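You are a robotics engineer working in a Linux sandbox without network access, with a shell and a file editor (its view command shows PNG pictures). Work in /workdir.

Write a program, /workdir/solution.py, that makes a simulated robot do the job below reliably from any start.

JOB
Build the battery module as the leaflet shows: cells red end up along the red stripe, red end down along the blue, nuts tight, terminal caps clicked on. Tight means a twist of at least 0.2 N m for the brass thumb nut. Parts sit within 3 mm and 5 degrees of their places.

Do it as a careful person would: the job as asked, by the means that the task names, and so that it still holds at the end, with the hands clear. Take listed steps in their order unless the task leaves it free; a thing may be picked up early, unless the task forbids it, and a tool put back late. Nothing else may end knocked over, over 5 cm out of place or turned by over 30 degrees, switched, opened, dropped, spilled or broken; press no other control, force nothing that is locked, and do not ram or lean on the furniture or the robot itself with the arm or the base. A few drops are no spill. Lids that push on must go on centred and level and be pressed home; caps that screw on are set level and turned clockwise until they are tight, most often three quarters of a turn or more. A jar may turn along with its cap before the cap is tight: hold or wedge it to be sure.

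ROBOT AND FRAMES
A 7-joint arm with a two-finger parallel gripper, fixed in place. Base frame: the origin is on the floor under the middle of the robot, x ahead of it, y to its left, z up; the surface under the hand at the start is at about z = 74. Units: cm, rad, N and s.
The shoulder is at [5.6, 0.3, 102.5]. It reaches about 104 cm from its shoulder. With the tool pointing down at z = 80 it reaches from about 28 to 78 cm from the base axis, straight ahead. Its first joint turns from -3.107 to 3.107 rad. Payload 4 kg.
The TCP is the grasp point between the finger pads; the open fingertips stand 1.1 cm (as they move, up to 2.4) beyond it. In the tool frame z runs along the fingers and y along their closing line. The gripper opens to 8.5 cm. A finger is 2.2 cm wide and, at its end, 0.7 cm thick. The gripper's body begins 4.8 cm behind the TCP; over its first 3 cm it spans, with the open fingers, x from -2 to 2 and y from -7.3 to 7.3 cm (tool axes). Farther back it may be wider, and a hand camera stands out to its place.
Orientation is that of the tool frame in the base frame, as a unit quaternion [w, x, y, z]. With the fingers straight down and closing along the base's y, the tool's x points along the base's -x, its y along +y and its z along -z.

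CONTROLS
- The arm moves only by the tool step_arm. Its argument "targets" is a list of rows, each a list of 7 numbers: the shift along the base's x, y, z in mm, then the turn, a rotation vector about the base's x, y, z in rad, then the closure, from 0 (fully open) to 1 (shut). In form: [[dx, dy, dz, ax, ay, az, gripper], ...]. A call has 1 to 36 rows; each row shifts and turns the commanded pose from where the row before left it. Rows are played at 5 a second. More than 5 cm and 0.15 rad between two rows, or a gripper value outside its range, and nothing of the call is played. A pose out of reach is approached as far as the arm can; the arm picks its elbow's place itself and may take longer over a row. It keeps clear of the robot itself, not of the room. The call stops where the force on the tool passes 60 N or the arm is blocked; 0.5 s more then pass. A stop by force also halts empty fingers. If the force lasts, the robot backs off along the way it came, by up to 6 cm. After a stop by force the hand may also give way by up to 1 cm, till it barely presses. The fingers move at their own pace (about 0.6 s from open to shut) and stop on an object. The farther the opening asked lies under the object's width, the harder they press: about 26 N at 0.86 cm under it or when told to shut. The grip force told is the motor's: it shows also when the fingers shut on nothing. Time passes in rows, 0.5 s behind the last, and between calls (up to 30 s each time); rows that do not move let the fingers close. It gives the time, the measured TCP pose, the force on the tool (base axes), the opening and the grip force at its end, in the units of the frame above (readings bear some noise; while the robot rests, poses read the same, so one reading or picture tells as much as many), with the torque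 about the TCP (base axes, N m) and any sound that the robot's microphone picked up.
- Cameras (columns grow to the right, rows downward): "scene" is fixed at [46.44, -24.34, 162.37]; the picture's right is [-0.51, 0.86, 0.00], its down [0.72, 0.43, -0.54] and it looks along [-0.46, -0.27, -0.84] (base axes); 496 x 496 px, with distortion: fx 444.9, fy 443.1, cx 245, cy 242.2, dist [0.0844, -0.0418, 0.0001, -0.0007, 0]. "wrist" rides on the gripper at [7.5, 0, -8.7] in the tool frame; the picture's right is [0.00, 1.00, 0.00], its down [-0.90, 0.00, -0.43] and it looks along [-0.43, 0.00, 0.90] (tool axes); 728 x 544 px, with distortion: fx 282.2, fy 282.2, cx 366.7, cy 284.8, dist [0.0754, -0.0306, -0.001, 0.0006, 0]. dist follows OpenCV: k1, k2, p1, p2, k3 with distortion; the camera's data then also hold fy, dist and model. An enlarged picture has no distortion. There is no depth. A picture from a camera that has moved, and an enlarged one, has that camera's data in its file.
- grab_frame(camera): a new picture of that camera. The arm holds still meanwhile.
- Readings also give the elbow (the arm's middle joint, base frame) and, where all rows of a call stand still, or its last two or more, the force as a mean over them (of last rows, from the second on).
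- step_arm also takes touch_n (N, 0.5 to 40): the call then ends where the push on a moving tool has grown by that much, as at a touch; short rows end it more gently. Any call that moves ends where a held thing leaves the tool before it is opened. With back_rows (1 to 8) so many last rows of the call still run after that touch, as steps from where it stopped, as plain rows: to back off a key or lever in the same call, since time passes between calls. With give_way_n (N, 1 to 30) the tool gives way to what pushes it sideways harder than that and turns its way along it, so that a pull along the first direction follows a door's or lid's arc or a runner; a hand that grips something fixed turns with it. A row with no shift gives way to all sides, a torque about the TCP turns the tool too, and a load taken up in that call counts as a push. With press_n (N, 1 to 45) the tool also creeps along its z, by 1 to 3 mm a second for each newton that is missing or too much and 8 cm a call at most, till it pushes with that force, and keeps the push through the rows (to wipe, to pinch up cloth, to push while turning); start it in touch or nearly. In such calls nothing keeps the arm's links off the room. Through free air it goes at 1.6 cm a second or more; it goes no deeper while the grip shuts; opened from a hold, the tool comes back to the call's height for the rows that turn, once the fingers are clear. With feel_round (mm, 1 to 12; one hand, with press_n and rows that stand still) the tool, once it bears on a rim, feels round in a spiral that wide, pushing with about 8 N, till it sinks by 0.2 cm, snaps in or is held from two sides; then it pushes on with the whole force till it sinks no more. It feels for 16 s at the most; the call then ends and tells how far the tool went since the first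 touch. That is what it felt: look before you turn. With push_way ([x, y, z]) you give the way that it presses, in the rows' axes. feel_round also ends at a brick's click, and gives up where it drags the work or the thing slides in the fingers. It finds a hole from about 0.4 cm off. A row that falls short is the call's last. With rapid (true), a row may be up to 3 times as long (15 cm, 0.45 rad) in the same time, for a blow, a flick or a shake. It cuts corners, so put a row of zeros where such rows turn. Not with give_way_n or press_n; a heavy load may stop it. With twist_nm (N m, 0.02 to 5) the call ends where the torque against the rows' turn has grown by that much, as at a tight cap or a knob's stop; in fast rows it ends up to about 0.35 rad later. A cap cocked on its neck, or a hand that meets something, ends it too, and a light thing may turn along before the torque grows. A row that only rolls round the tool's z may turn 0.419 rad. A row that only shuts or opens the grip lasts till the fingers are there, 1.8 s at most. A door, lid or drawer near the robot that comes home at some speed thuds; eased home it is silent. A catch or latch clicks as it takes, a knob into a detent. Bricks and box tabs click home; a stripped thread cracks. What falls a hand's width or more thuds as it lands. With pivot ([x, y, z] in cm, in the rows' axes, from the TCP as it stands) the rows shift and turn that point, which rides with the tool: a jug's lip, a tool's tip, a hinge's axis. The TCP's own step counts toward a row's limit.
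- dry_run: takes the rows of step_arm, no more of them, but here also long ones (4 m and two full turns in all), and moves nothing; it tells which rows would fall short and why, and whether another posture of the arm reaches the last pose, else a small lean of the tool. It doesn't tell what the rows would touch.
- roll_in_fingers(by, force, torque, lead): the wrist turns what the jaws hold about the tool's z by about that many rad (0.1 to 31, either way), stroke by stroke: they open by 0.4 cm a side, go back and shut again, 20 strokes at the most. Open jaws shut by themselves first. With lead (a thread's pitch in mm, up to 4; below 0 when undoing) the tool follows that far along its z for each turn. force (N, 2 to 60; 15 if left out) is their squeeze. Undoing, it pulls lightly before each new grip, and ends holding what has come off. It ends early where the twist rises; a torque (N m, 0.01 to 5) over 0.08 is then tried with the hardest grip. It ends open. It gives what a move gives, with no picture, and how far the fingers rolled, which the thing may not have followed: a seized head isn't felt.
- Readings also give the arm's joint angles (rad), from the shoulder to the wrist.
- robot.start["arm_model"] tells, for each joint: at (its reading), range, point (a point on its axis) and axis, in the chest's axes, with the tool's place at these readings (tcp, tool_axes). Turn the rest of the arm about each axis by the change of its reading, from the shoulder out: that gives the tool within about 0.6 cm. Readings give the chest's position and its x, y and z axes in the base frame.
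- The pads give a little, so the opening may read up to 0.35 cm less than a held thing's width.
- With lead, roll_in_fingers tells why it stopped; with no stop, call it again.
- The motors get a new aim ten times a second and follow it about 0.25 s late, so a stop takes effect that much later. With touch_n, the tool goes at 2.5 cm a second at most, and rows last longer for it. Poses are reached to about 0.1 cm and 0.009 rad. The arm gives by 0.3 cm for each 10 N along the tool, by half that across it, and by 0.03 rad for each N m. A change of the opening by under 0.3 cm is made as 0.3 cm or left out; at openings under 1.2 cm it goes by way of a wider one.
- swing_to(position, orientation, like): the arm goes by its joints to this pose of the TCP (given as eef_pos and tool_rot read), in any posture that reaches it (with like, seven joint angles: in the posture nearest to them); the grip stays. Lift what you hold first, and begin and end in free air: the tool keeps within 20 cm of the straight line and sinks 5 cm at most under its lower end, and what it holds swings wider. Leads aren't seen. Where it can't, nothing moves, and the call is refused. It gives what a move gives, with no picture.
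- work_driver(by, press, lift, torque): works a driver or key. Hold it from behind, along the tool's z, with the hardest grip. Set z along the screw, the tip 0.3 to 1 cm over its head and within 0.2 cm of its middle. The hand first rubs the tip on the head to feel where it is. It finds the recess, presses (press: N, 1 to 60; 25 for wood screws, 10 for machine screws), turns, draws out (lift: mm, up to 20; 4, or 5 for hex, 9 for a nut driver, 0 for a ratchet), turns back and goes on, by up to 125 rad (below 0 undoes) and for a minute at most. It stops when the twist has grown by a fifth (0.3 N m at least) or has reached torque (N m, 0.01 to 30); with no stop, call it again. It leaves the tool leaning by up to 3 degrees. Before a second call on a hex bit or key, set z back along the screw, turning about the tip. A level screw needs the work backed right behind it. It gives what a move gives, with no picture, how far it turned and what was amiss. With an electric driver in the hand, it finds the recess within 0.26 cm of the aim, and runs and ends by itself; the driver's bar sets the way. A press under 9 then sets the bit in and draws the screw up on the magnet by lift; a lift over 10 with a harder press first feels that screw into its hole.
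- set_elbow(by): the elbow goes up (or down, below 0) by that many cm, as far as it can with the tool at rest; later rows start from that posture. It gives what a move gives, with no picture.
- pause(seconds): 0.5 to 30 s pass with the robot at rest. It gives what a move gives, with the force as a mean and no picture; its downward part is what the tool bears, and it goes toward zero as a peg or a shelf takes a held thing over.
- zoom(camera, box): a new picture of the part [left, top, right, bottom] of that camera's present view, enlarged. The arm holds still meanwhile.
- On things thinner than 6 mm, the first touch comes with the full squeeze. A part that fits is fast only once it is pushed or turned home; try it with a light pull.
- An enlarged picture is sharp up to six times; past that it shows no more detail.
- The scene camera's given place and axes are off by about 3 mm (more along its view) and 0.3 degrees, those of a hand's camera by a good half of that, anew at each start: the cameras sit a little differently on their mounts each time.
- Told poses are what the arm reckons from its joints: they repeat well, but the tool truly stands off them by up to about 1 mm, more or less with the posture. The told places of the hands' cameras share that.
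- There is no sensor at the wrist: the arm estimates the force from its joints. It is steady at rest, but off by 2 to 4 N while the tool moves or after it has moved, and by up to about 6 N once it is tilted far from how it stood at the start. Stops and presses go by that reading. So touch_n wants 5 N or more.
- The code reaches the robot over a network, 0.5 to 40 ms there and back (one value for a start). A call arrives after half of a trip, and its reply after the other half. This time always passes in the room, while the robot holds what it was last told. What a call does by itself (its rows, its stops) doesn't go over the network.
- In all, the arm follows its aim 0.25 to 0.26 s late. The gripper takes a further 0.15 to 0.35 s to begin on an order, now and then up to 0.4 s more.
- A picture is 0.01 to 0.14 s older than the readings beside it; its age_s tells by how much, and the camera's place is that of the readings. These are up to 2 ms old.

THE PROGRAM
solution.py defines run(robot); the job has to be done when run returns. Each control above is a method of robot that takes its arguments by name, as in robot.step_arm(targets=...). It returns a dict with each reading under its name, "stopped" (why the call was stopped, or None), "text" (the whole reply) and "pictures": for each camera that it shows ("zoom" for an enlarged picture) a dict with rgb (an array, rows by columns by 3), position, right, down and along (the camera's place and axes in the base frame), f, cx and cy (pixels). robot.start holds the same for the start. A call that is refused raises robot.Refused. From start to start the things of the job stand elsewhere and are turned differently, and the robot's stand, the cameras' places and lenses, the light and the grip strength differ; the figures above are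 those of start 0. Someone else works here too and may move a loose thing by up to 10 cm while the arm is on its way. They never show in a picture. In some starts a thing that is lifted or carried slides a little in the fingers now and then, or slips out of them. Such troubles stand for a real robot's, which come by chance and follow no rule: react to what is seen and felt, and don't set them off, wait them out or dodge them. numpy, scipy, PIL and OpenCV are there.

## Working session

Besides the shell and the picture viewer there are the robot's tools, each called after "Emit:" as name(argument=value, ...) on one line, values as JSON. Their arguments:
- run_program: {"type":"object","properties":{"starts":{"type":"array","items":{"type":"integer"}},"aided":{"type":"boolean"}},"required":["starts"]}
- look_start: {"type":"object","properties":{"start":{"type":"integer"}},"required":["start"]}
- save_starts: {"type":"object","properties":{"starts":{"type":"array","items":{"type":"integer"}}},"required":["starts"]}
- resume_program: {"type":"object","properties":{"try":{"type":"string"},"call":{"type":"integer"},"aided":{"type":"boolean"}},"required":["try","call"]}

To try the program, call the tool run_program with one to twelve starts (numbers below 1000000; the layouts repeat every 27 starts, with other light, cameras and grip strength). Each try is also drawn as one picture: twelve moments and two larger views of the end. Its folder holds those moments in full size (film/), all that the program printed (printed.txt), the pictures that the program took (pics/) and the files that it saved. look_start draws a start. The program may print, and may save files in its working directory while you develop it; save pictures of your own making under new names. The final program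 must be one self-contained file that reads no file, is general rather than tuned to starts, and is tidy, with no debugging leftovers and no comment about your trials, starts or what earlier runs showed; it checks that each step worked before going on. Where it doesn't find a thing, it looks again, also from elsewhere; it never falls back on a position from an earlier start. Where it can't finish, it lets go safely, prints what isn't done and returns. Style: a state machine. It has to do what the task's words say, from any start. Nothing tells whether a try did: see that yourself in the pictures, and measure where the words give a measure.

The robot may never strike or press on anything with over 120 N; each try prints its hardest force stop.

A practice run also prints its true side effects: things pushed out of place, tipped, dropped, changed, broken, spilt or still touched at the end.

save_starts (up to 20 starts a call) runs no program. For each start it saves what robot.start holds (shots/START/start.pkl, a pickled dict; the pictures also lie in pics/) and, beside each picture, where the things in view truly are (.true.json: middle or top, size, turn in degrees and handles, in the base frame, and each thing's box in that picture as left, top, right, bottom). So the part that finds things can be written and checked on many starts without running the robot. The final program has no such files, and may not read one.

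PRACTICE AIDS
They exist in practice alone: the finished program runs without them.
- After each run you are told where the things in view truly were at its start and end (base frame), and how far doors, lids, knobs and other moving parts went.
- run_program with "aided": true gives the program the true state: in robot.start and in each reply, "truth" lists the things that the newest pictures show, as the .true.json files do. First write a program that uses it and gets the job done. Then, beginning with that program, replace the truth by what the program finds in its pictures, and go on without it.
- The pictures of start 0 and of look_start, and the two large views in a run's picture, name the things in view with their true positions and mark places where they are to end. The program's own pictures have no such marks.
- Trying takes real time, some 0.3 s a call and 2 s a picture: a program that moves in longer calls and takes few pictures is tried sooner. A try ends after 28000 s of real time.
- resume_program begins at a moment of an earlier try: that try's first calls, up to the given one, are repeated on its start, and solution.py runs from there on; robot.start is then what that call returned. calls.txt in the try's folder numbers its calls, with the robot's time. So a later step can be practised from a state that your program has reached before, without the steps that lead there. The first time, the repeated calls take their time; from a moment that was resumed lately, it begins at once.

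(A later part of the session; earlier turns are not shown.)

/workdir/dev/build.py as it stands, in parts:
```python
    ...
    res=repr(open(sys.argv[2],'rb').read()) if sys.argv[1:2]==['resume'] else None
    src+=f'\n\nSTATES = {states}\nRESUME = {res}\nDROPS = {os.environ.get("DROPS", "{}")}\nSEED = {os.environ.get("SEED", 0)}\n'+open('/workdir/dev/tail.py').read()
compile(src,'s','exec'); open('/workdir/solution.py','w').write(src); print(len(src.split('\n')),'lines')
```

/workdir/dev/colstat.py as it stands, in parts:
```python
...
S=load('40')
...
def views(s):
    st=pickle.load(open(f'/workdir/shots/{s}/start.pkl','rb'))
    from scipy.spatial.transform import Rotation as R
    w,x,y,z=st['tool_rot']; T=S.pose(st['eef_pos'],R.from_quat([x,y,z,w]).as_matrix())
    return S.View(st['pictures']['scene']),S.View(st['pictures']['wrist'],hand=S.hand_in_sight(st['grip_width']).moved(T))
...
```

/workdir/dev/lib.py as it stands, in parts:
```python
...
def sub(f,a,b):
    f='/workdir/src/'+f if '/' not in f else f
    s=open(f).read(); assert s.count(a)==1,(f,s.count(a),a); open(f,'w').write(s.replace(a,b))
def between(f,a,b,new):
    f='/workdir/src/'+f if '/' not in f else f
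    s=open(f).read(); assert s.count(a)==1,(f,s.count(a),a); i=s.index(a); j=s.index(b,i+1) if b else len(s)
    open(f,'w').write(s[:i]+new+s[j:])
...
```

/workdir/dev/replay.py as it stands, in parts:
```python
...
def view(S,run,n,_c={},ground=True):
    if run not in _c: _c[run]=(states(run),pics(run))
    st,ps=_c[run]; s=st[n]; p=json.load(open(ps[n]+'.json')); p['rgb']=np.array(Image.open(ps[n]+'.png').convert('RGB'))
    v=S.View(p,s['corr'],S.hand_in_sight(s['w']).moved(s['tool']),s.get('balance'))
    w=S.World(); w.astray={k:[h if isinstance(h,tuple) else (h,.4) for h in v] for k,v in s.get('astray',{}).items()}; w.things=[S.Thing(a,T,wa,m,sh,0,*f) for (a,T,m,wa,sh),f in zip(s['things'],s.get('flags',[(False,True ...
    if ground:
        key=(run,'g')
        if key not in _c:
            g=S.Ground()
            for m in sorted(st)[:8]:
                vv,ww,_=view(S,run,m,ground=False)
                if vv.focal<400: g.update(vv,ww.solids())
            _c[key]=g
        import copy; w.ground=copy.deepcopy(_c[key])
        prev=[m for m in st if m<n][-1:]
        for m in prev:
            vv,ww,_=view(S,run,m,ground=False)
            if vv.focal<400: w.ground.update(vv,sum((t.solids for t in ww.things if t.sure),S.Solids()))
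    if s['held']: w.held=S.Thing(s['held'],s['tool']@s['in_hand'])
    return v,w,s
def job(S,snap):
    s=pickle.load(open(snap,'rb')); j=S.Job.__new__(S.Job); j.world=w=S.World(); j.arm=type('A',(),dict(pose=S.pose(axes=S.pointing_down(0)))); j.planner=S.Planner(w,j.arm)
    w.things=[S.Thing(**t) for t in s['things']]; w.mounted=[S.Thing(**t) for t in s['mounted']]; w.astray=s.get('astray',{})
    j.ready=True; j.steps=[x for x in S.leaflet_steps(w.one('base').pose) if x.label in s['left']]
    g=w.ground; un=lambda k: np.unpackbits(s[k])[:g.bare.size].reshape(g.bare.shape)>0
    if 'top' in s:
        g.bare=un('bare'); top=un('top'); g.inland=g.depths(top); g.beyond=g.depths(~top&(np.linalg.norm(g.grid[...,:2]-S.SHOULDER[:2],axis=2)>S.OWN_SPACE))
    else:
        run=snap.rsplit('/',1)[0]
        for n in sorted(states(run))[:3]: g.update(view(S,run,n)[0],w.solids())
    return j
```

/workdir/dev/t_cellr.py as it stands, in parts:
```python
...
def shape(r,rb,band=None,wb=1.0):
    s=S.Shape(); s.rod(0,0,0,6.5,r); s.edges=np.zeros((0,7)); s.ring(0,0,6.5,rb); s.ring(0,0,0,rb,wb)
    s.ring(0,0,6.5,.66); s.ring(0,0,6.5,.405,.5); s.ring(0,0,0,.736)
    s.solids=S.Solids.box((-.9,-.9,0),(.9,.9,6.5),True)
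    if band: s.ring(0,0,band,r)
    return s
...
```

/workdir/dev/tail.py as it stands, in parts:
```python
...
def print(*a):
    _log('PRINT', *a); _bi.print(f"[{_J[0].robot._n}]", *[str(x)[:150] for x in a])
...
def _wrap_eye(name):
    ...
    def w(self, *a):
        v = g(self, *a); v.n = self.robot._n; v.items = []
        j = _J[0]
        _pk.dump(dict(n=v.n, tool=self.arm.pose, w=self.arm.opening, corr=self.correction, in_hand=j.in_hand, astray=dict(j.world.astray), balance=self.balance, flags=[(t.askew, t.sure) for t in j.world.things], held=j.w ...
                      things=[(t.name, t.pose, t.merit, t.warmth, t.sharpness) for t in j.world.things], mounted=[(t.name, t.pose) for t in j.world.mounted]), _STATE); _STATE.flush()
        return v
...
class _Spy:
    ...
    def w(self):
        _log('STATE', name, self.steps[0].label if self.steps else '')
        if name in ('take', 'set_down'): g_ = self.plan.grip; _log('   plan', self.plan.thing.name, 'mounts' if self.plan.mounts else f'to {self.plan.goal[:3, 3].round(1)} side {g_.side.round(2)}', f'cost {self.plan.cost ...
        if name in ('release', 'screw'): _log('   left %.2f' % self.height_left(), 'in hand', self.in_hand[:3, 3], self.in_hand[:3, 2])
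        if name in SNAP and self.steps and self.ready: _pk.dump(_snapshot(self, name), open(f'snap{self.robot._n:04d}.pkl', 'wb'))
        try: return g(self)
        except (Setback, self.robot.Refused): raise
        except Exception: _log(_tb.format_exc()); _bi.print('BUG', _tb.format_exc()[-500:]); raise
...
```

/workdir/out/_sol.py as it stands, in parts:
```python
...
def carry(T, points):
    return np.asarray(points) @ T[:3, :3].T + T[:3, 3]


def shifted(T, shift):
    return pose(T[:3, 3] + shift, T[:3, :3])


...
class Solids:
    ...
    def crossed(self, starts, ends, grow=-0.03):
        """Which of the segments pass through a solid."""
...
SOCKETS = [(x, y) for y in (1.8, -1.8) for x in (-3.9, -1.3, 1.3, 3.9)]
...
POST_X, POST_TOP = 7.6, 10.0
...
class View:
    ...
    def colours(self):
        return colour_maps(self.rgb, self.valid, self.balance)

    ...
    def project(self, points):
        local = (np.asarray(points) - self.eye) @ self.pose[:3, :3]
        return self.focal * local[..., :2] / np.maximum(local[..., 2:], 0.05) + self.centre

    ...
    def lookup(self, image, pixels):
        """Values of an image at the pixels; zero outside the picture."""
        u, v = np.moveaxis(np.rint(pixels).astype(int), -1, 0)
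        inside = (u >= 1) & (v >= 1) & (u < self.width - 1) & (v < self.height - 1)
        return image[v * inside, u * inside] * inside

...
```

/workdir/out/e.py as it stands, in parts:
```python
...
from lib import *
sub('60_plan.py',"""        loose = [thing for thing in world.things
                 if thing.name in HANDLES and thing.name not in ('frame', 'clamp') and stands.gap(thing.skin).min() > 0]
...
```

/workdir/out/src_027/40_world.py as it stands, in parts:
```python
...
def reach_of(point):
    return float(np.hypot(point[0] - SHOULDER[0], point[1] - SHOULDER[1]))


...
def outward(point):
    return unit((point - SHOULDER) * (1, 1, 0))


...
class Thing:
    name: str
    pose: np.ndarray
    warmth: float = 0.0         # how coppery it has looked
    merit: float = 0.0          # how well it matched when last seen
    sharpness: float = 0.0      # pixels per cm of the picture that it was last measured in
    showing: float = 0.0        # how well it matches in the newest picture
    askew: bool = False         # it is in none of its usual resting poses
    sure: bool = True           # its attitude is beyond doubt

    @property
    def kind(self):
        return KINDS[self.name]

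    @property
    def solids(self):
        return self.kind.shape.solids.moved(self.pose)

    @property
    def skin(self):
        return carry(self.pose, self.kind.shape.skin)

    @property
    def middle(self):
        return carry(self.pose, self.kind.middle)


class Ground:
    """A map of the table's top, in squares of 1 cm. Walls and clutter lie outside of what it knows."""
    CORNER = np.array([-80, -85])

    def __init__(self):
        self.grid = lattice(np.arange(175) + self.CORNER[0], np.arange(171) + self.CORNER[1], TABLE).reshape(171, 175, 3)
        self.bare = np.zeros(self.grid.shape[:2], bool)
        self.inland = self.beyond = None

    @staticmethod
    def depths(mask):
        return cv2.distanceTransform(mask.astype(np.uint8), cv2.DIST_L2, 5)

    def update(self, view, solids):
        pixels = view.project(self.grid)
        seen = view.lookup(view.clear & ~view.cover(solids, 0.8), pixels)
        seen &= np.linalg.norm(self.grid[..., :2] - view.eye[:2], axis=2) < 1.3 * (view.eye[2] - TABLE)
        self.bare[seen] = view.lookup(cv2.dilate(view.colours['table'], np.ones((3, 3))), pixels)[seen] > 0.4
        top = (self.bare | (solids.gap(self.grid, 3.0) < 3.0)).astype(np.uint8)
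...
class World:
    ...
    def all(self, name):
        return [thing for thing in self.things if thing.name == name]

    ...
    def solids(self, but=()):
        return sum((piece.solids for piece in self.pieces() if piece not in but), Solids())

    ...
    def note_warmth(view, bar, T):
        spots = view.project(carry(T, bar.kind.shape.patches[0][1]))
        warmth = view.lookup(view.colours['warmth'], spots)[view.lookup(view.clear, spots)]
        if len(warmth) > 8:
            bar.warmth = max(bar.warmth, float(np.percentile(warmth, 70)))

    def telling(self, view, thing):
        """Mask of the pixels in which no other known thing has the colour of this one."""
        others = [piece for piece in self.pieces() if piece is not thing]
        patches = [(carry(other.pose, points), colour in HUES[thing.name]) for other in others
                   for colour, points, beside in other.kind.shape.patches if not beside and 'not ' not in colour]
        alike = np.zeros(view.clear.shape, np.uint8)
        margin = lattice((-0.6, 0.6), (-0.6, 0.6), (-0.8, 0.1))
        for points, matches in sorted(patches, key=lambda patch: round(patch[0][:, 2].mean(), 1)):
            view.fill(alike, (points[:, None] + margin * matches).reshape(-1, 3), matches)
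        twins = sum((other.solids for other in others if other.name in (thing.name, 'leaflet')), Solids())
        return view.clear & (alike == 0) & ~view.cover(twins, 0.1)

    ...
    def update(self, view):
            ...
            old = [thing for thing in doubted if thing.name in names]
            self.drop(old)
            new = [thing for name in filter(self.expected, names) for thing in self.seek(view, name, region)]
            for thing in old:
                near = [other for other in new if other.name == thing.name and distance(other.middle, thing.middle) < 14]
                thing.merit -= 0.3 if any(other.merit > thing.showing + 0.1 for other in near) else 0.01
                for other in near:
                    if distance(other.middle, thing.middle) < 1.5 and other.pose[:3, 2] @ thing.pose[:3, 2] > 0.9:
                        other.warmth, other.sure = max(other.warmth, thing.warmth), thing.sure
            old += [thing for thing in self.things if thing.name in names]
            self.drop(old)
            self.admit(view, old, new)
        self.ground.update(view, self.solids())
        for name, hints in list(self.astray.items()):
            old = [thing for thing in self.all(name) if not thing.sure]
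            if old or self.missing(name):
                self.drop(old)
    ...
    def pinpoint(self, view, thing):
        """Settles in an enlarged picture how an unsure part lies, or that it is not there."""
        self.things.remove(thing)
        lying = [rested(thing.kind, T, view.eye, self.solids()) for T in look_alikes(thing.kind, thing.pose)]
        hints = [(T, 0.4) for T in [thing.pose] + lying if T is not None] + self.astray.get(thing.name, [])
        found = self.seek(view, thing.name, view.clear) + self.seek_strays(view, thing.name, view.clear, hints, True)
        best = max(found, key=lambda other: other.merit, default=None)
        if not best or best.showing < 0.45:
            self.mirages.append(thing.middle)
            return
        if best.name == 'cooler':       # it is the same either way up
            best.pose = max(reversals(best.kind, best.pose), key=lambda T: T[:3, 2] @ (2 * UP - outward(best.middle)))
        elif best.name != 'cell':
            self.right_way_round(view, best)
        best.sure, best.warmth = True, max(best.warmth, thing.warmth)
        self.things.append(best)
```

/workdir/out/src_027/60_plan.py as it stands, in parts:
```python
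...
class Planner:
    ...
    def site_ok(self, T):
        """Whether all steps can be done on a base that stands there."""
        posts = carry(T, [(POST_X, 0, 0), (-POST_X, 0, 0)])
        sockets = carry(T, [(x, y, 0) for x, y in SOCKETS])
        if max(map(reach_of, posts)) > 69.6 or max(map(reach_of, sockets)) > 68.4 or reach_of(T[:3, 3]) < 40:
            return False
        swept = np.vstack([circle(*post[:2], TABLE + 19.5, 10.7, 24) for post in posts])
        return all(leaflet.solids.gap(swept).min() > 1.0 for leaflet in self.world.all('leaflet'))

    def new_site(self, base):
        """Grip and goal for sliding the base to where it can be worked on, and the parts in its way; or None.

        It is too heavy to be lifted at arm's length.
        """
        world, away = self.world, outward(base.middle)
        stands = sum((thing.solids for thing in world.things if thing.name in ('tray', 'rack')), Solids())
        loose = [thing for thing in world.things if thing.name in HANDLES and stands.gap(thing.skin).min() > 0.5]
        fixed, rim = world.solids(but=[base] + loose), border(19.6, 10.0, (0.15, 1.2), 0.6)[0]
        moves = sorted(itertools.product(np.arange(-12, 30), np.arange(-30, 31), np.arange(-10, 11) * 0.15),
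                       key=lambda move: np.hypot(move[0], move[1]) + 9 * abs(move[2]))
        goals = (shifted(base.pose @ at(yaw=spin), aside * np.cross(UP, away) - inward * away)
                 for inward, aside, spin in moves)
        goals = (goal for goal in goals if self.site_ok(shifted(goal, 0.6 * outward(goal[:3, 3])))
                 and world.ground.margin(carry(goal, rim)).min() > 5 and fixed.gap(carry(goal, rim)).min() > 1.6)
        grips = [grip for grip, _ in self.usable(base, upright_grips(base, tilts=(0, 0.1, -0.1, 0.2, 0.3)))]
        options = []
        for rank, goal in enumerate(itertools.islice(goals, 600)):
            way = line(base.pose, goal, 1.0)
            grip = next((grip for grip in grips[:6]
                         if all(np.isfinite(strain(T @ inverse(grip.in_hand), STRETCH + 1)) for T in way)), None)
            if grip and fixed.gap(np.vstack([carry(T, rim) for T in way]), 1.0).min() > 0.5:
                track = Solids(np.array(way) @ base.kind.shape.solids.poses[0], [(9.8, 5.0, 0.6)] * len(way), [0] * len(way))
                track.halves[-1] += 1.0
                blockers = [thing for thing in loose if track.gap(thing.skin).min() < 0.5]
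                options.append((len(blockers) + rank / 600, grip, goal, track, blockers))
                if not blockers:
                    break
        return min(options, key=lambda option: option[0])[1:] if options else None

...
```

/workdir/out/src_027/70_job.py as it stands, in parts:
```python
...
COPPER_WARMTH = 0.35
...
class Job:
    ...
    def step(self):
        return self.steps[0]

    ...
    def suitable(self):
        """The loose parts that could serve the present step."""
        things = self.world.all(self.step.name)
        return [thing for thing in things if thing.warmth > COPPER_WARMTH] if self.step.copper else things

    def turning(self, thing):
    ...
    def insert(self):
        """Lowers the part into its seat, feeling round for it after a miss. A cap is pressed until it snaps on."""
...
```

```bash
cd /workdir && cat > /tmp/e2.py <<'EOF'
import sys; sys.path.insert(0,'/workdir/dev')
from lib import *
sub('40_world.py',"    warmth: float = 0.0         # how coppery it has looked\n","    warmths: tuple = ()         # how coppery it has looked in each picture\n")
between('40_world.py','    @staticmethod\n    def note_warmth','    def telling','''    def note_warmth(self, view, bar, T):
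        points = carry(T, bar.kind.shape.patches[0][1])
        pixels = view.project(points)
        seen = view.lookup(view.clear, pixels) & ~self.solids(but=[bar]).crossed(points, view.eye, 0.3)
        if seen.sum() > 8:
            bar.warmths += (float(np.percentile(view.lookup(view.colours['warmth'], pixels)[seen], 70)),)

''')
sub('40_world.py',"other.warmth, other.sure = max(other.warmth, thing.warmth), thing.sure","other.warmths, other.sure = other.warmths + thing.warmths, thing.sure")
sub('40_world.py',"best.sure, best.warmth = True, max(best.warmth, thing.warmth)","best.sure, best.warmths = True, best.warmths + thing.warmths")
sub('70_job.py','''        return [thing for thing in things if thing.warmth > COPPER_WARMTH] if self.step.copper else things
''','''        if self.step.copper:
            coppery = [bar for bar in things if any(warmth > COPPER_WARMTH for warmth in bar.warmths)]
            return sorted(coppery, key=lambda bar: np.median(bar.warmths))[-1:]
        return things
''')
sub('60_plan.py','''        posts = carry(T, [(POST_X, 0, 0), (-POST_X, 0, 0)])
        sockets = carry(T, [(x, y, 0) for x, y in SOCKETS])
        if max(map(reach_of, posts)) > 69.6 or max(map(reach_of, sockets)) > 68.4 or reach_of(T[:3, 3]) < 40:
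            return False
''','''        posts = carry(T, [(POST_X, 0, 0), (-POST_X, 0, 0)])
        sockets = carry(T, [(x, y, 0) for x, y in SOCKETS])
        if not all(27 < reach_of(post) < 69.6 for post in posts) or not all(27 < reach_of(s) < 68.4 for s in sockets):
            return False
''')
sub('60_plan.py','''        goals = (goal for goal in goals if self.site_ok(shifted(goal, 0.6 * outward(goal[:3, 3])))
                 and world''','''        goals = (goal for goal in goals
                 if all(self.site_ok(shifted(goal, slack * outward(goal[:3, 3]))) for slack in (0.6, -0.6, 0.0))
                 and world''')
sub('dev/tail.py','t.merit, t.warmth, t.sharpness','t.merit, t.warmths, t.sharpness')
sub('dev/replay.py','S.Thing(a,T,wa,m,sh,0,*f)','S.Thing(a,T,wa if isinstance(wa,tuple) else (wa,),m,sh,0,*f)')
sub('dev/replay.py',"    w.things=[S.Thing(**t) for t in s['things']];","    for t in s['things']+s['mounted']:\n        if 'warmth' in t: t['warmths']=(t.pop('warmth'),)\n    w.things=[S.Thing(**t) for t in s['things']];")
EOF
sed -i "s#f='/workdir/src/'+f if '/' not in f else f#f='/workdir/src/'+f if '/' not in f else f#" dev/lib.py; python /tmp/e2.py; grep -n "warmth" src/*; python dev/build.py; cat dev/build.py; python dev/t_start.py | tail -3
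```

```text
src/30_vision.py:59:    return Colours(maps, warmth=warm - cold, balance=balance)
src/40_world.py:70:    warmths: tuple = ()         # how coppery it has looked in each picture
src/40_world.py:222:    def note_warmth(self, view, bar, T):
src/40_world.py:227:            bar.warmths += (float(np.percentile(view.lookup(view.colours['warmth'], pixels)[seen], 70)),)
src/40_world.py:261:                self.note_warmth(view, thing, fit.pose)
src/40_world.py:291:            self.note_warmth(view, thing, fit.pose)
src/40_world.py:375:                        other.warmths, other.sure = other.warmths + thing.warmths, thing.sure
src/40_world.py:415:        best.sure, best.warmths = True, best.warmths + thing.warmths
src/70_job.py:289:            coppery = [bar for bar in things if any(warmth > COPPER_WARMTH for warmth in bar.warmths)]
src/70_job.py:290:            return sorted(coppery, key=lambda bar: np.median(bar.warmths))[-1:]
2995 lines
"""build.py [final] | [resume SNAPFILE]"""
import glob,sys,re,os
src=''.join(open(f).read() for f in sorted(glob.glob('/workdir/src/*.py')))
if sys.argv[1:2]!=['final']:
    job=src[src.index('class Job'):]
    states=sorted(set(re.findall(r'return self\.(\w+)\b(?![(.\[])',job)+re.findall(r'(?:else|=) self\.(\w+)\b(?![(.\[])',job))&set(re.findall(r'\n    def (\w+)\(self\)',job))-set(re.findall(r'@property\n    def (\w+)',job)))
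    res=repr(open(sys.argv[2],'rb').read()) if sys.argv[1:2]==['resume'] else None
    src+=f'\n\nSTATES = {states}\nRESUME = {res}\nDROPS = {os.environ.get("DROPS", "{}")}\nSEED = {os.environ.get("SEED", 0)}\n'+open('/workdir/dev/tail.py').read()
compile(src,'s','exec'); open('/workdir/solution.py','w').write(src); print(len(src.split('\n')),'lines')
165 6 miss bar[ 28 -44]; FALSE cooler[ 28 -44]; FALSE bar[ 95 -49]
visible 431 miss 5 false 138
[(74, np.float64(1.0)), (77, np.float64(1.0)), (81, np.float64(1.0)), (82, np.float64(1.0)), (83, np.float64(0.99)), (84, np.float64(0.99)), (86, np.float64(0.98)), (88, np.float64(0.96)), (89, np.float64(0.95)), (100, np.float64(0.93))]
```

Emit:
save_starts(starts=[300,301,302,303,304,305,306,307,308,309,310,311,312,313,314,315,316,317,318,319])

```text
shots/300: start.pkl, pics/000_scene.true.json, pics/000_wrist.true.json
shots/301: start.pkl, pics/000_scene.true.json, pics/000_wrist.true.json
shots/302: start.pkl, pics/000_scene.true.json, pics/000_wrist.true.json
shots/303: start.pkl, pics/000_scene.true.json, pics/000_wrist.true.json
shots/304: start.pkl, pics/000_scene.true.json, pics/000_wrist.true.json
shots/305: start.pkl, pics/000_scene.true.json, pics/000_wrist.true.json
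shots/306: start.pkl, pics/000_scene.true.json, pics/000_wrist.true.json
shots/307: start.pkl, pics/000_scene.true.json, pics/000_wrist.true.json
shots/308: start.pkl, pics/000_scene.true.json, pics/000_wrist.true.json
shots/309: start.pkl, pics/000_scene.true.json, pics/000_wrist.true.json
shots/310: start.pkl, pics/000_scene.true.json, pics/000_wrist.true.json
shots/311: start.pkl, pics/000_scene.true.json, pics/000_wrist.true.json
shots/312: start.pkl, pics/000_scene.true.json, pics/000_wrist.true.json
shots/313: start.pkl, pics/000_scene.true.json, pics/000_wrist.true.json
shots/314: start.pkl, pics/000_scene.true.json, pics/000_wrist.true.json
shots/315: start.pkl, pics/000_scene.true.json, pics/000_wrist.true.json
shots/316: start.pkl, pics/000_scene.true.json, pics/000_wrist.true.json
shots/317: start.pkl, pics/000_scene.true.json, pics/000_wrist.true.json
shots/318: start.pkl, pics/000_scene.true.json, pics/000_wrist.true.json
shots/319: start.pkl, pics/000_scene.true.json, pics/000_wrist.true.json
```

Emit:
save_starts(starts=[320,321,322,324,325,326,327,328,329,330,331,332,333,334,335,336,337,338,339,340])

```text
shots/320: start.pkl, pics/000_scene.true.json, pics/000_wrist.true.json
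shots/321: start.pkl, pics/000_scene.true.json, pics/000_wrist.true.json
shots/322: start.pkl, pics/000_scene.true.json, pics/000_wrist.true.json
shots/324: start.pkl, pics/000_scene.true.json, pics/000_wrist.true.json
shots/325: start.pkl, pics/000_scene.true.json, pics/000_wrist.true.json
shots/326: start.pkl, pics/000_scene.true.json, pics/000_wrist.true.json
shots/327: start.pkl, pics/000_scene.true.json, pics/000_wrist.true.json
shots/328: start.pkl, pics/000_scene.true.json, pics/000_wrist.true.json
shots/329: start.pkl, pics/000_scene.true.json, pics/000_wrist.true.json
shots/330: start.pkl, pics/000_scene.true.json, pics/000_wrist.true.json
shots/331: start.pkl, pics/000_scene.true.json, pics/000_wrist.true.json
shots/332: start.pkl, pics/000_scene.true.json, pics/000_wrist.true.json
shots/333: start.pkl, pics/000_scene.true.json, pics/000_wrist.true.json
shots/334: start.pkl, pics/000_scene.true.json, pics/000_wrist.true.json
shots/335: start.pkl, pics/000_scene.true.json, pics/000_wrist.true.json
shots/336: start.pkl, pics/000_scene.true.json, pics/000_wrist.true.json
shots/337: start.pkl, pics/000_scene.true.json, pics/000_wrist.true.json
shots/338: start.pkl, pics/000_scene.true.json, pics/000_wrist.true.json
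shots/339: start.pkl, pics/000_scene.true.json, pics/000_wrist.true.json
shots/340: start.pkl, pics/000_scene.true.json, pics/000_wrist.true.json
```

Emit:
save_starts(starts=[341,342,343,344,345,346,347,348,349,351,352,353,354,355,356,357,358,359,360,361])

```text
shots/341: start.pkl, pics/000_scene.true.json, pics/000_wrist.true.json
shots/342: start.pkl, pics/000_scene.true.json, pics/000_wrist.true.json
shots/343: start.pkl, pics/000_scene.true.json, pics/000_wrist.true.json
shots/344: start.pkl, pics/000_scene.true.json, pics/000_wrist.true.json
shots/345: start.pkl, pics/000_scene.true.json, pics/000_wrist.true.json
shots/346: start.pkl, pics/000_scene.true.json, pics/000_wrist.true.json
shots/347: start.pkl, pics/000_scene.true.json, pics/000_wrist.true.json
shots/348: start.pkl, pics/000_scene.true.json, pics/000_wrist.true.json
shots/349: start.pkl, pics/000_scene.true.json, pics/000_wrist.true.json
shots/351: start.pkl, pics/000_scene.true.json, pics/000_wrist.true.json
shots/352: start.pkl, pics/000_scene.true.json, pics/000_wrist.true.json
shots/353: start.pkl, pics/000_scene.true.json, pics/000_wrist.true.json
shots/354: start.pkl, pics/000_scene.true.json, pics/000_wrist.true.json
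shots/355: start.pkl, pics/000_scene.true.json, pics/000_wrist.true.json
shots/356: start.pkl, pics/000_scene.true.json, pics/000_wrist.true.json
shots/357: start.pkl, pics/000_scene.true.json, pics/000_wrist.true.json
shots/358: start.pkl, pics/000_scene.true.json, pics/000_wrist.true.json
shots/359: start.pkl, pics/000_scene.true.json, pics/000_wrist.true.json
shots/360: start.pkl, pics/000_scene.true.json, pics/000_wrist.true.json
shots/361: start.pkl, pics/000_scene.true.json, pics/000_wrist.true.json
```

Emit:
save_starts(starts=[362,363,364,365,366,367,368,369,370,371,372,373,374,375,376,378,379,380,381,382])

```text
shots/362: start.pkl, pics/000_scene.true.json, pics/000_wrist.true.json
shots/363: start.pkl, pics/000_scene.true.json, pics/000_wrist.true.json
shots/364: start.pkl, pics/000_scene.true.json, pics/000_wrist.true.json
shots/365: start.pkl, pics/000_scene.true.json, pics/000_wrist.true.json
shots/366: start.pkl, pics/000_scene.true.json, pics/000_wrist.true.json
shots/367: start.pkl, pics/000_scene.true.json, pics/000_wrist.true.json
shots/368: start.pkl, pics/000_scene.true.json, pics/000_wrist.true.json
shots/369: start.pkl, pics/000_scene.true.json, pics/000_wrist.true.json
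shots/370: start.pkl, pics/000_scene.true.json, pics/000_wrist.true.json
shots/371: start.pkl, pics/000_scene.true.json, pics/000_wrist.true.json
shots/372: start.pkl, pics/000_scene.true.json, pics/000_wrist.true.json
shots/373: start.pkl, pics/000_scene.true.json, pics/000_wrist.true.json
shots/374: start.pkl, pics/000_scene.true.json, pics/000_wrist.true.json
shots/375: start.pkl, pics/000_scene.true.json, pics/000_wrist.true.json
shots/376: start.pkl, pics/000_scene.true.json, pics/000_wrist.true.json
shots/378: start.pkl, pics/000_scene.true.json, pics/000_wrist.true.json
shots/379: start.pkl, pics/000_scene.true.json, pics/000_wrist.true.json
shots/380: start.pkl, pics/000_scene.true.json, pics/000_wrist.true.json
shots/381: start.pkl, pics/000_scene.true.json, pics/000_wrist.true.json
shots/382: start.pkl, pics/000_scene.true.json, pics/000_wrist.true.json
```

Emit:
save_starts(starts=[383,384,385,386,387,388,389,390,391,392,393,394,395,396,397,398,399,400,401,402])

```text
shots/383: start.pkl, pics/000_scene.true.json, pics/000_wrist.true.json
shots/384: start.pkl, pics/000_scene.true.json, pics/000_wrist.true.json
shots/385: start.pkl, pics/000_scene.true.json, pics/000_wrist.true.json
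shots/386: start.pkl, pics/000_scene.true.json, pics/000_wrist.true.json
shots/387: start.pkl, pics/000_scene.true.json, pics/000_wrist.true.json
shots/388: start.pkl, pics/000_scene.true.json, pics/000_wrist.true.json
shots/389: start.pkl, pics/000_scene.true.json, pics/000_wrist.true.json
shots/390: start.pkl, pics/000_scene.true.json, pics/000_wrist.true.json
shots/391: start.pkl, pics/000_scene.true.json, pics/000_wrist.true.json
shots/392: start.pkl, pics/000_scene.true.json, pics/000_wrist.true.json
shots/393: start.pkl, pics/000_scene.true.json, pics/000_wrist.true.json
shots/394: start.pkl, pics/000_scene.true.json, pics/000_wrist.true.json
shots/395: start.pkl, pics/000_scene.true.json, pics/000_wrist.true.json
shots/396: start.pkl, pics/000_scene.true.json, pics/000_wrist.true.json
shots/397: start.pkl, pics/000_scene.true.json, pics/000_wrist.true.json
shots/398: start.pkl, pics/000_scene.true.json, pics/000_wrist.true.json
shots/399: start.pkl, pics/000_scene.true.json, pics/000_wrist.true.json
shots/400: start.pkl, pics/000_scene.true.json, pics/000_wrist.true.json
shots/401: start.pkl, pics/000_scene.true.json, pics/000_wrist.true.json
shots/402: start.pkl, pics/000_scene.true.json, pics/000_wrist.true.json
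```

```bash
cd /workdir && cat > dev/t_cast3.py <<'EOF'
import sys; sys.path.insert(0,'/workdir/dev')
from colstat import *
np.set_printoptions(precision=2,suppress=True,linewidth=200)
rows=[]
for s in sorted(int(x.split('/')[-1]) for x in glob.glob('/workdir/shots/*')):
    if s<int(sys.argv[1]): continue
    sc,v=views(s); m=(v.colours['table']>.6)&v.clear
    g=v.rgb[...,1]; noise=np.std((g-cv2.GaussianBlur(g,(0,0),2))[cv2.erode(m.astype(np.uint8),np.ones((9,9)))>0])/np.median(g[m])
    e=np.hypot(cv2.Sobel(g,cv2.CV_32F,1,0),cv2.Sobel(g,cv2.CV_32F,0,1))/8; b=cv2.GaussianBlur(g,(0,0),1.5); e2=np.hypot(cv2.Sobel(b,cv2.CV_32F,1,0),cv2.Sobel(b,cv2.CV_32F,0,1))/8
    k=e2>np.percentile(e2,99)
    rows.append((s,s%27,*v.colours['balance'],m.mean(),noise*100,np.median(e[k]/e2[k]),*sc.colours['balance'],(sc.colours['table']>.5).mean()))
A=np.array(rows); print(np.percentile(A[:,2:],[0,2,10,50,90,98,100],axis=0))
for c,name in zip(range(2,8),'warm cold bright share noise sharp'.split()):
    o=np.argsort(A[:,c]); print(name,[(int(A[i,0]),int(A[i,1]),round(float(A[i,c]),2)) for i in [*o[:3],*o[-3:]]])
EOF
python dev/t_cast3.py 300
```

```text
[[ -0.1   -0.11 100.41   0.28   0.47   1.48  -0.09  -0.1  105.58   0.36]
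 [ -0.07  -0.1  107.33   0.36   0.54   1.5   -0.09  -0.08 113.07   0.37]
 [ -0.03  -0.07 117.85   0.37   0.63   1.56  -0.05  -0.07 119.71   0.4 ]
 [  0.    -0.02 137.84   0.46   0.95   1.72  -0.01  -0.02 135.65   0.47]
 [  0.05   0.02 163.96   0.59   1.46   1.88   0.05   0.02 157.65   0.54]
 [  0.06   0.05 176.81   0.61   1.74   1.93   0.07   0.04 167.04   0.6 ]
 [  0.18   0.08 190.45   0.63   1.98   1.97   0.08   0.06 171.43   0.65]]
warm [(397, 19, -0.1), (318, 21, -0.07), (355, 4, -0.07), (326, 2, 0.06), (334, 10, 0.07), (391, 13, 0.18)]
cold [(391, 13, -0.11), (386, 8, -0.1), (376, 25, -0.1), (332, 8, 0.05), (318, 21, 0.07), (397, 19, 0.08)]
bright [(330, 6, 100.41), (322, 25, 104.93), (364, 13, 107.38), (328, 4, 176.77), (360, 9, 178.97), (329, 5, 190.45)]
share [(386, 8, 0.28), (320, 23, 0.33), (306, 9, 0.36), (379, 1, 0.61), (397, 19, 0.61), (349, 25, 0.63)]
noise [(398, 20, 0.47), (328, 4, 0.5), (347, 23, 0.54), (363, 12, 1.74), (382, 4, 1.75), (402, 24, 1.98)]
sharp [(316, 19, 1.48), (394, 16, 1.49), (372, 21, 1.5), (342, 18, 1.93), (373, 22, 1.97), (325, 1, 1.97)]
```

```bash
cd /workdir && python dev/build.py && rm -rf out/src_028 && cp -r src out/src_028
```

```text
2995 lines
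```

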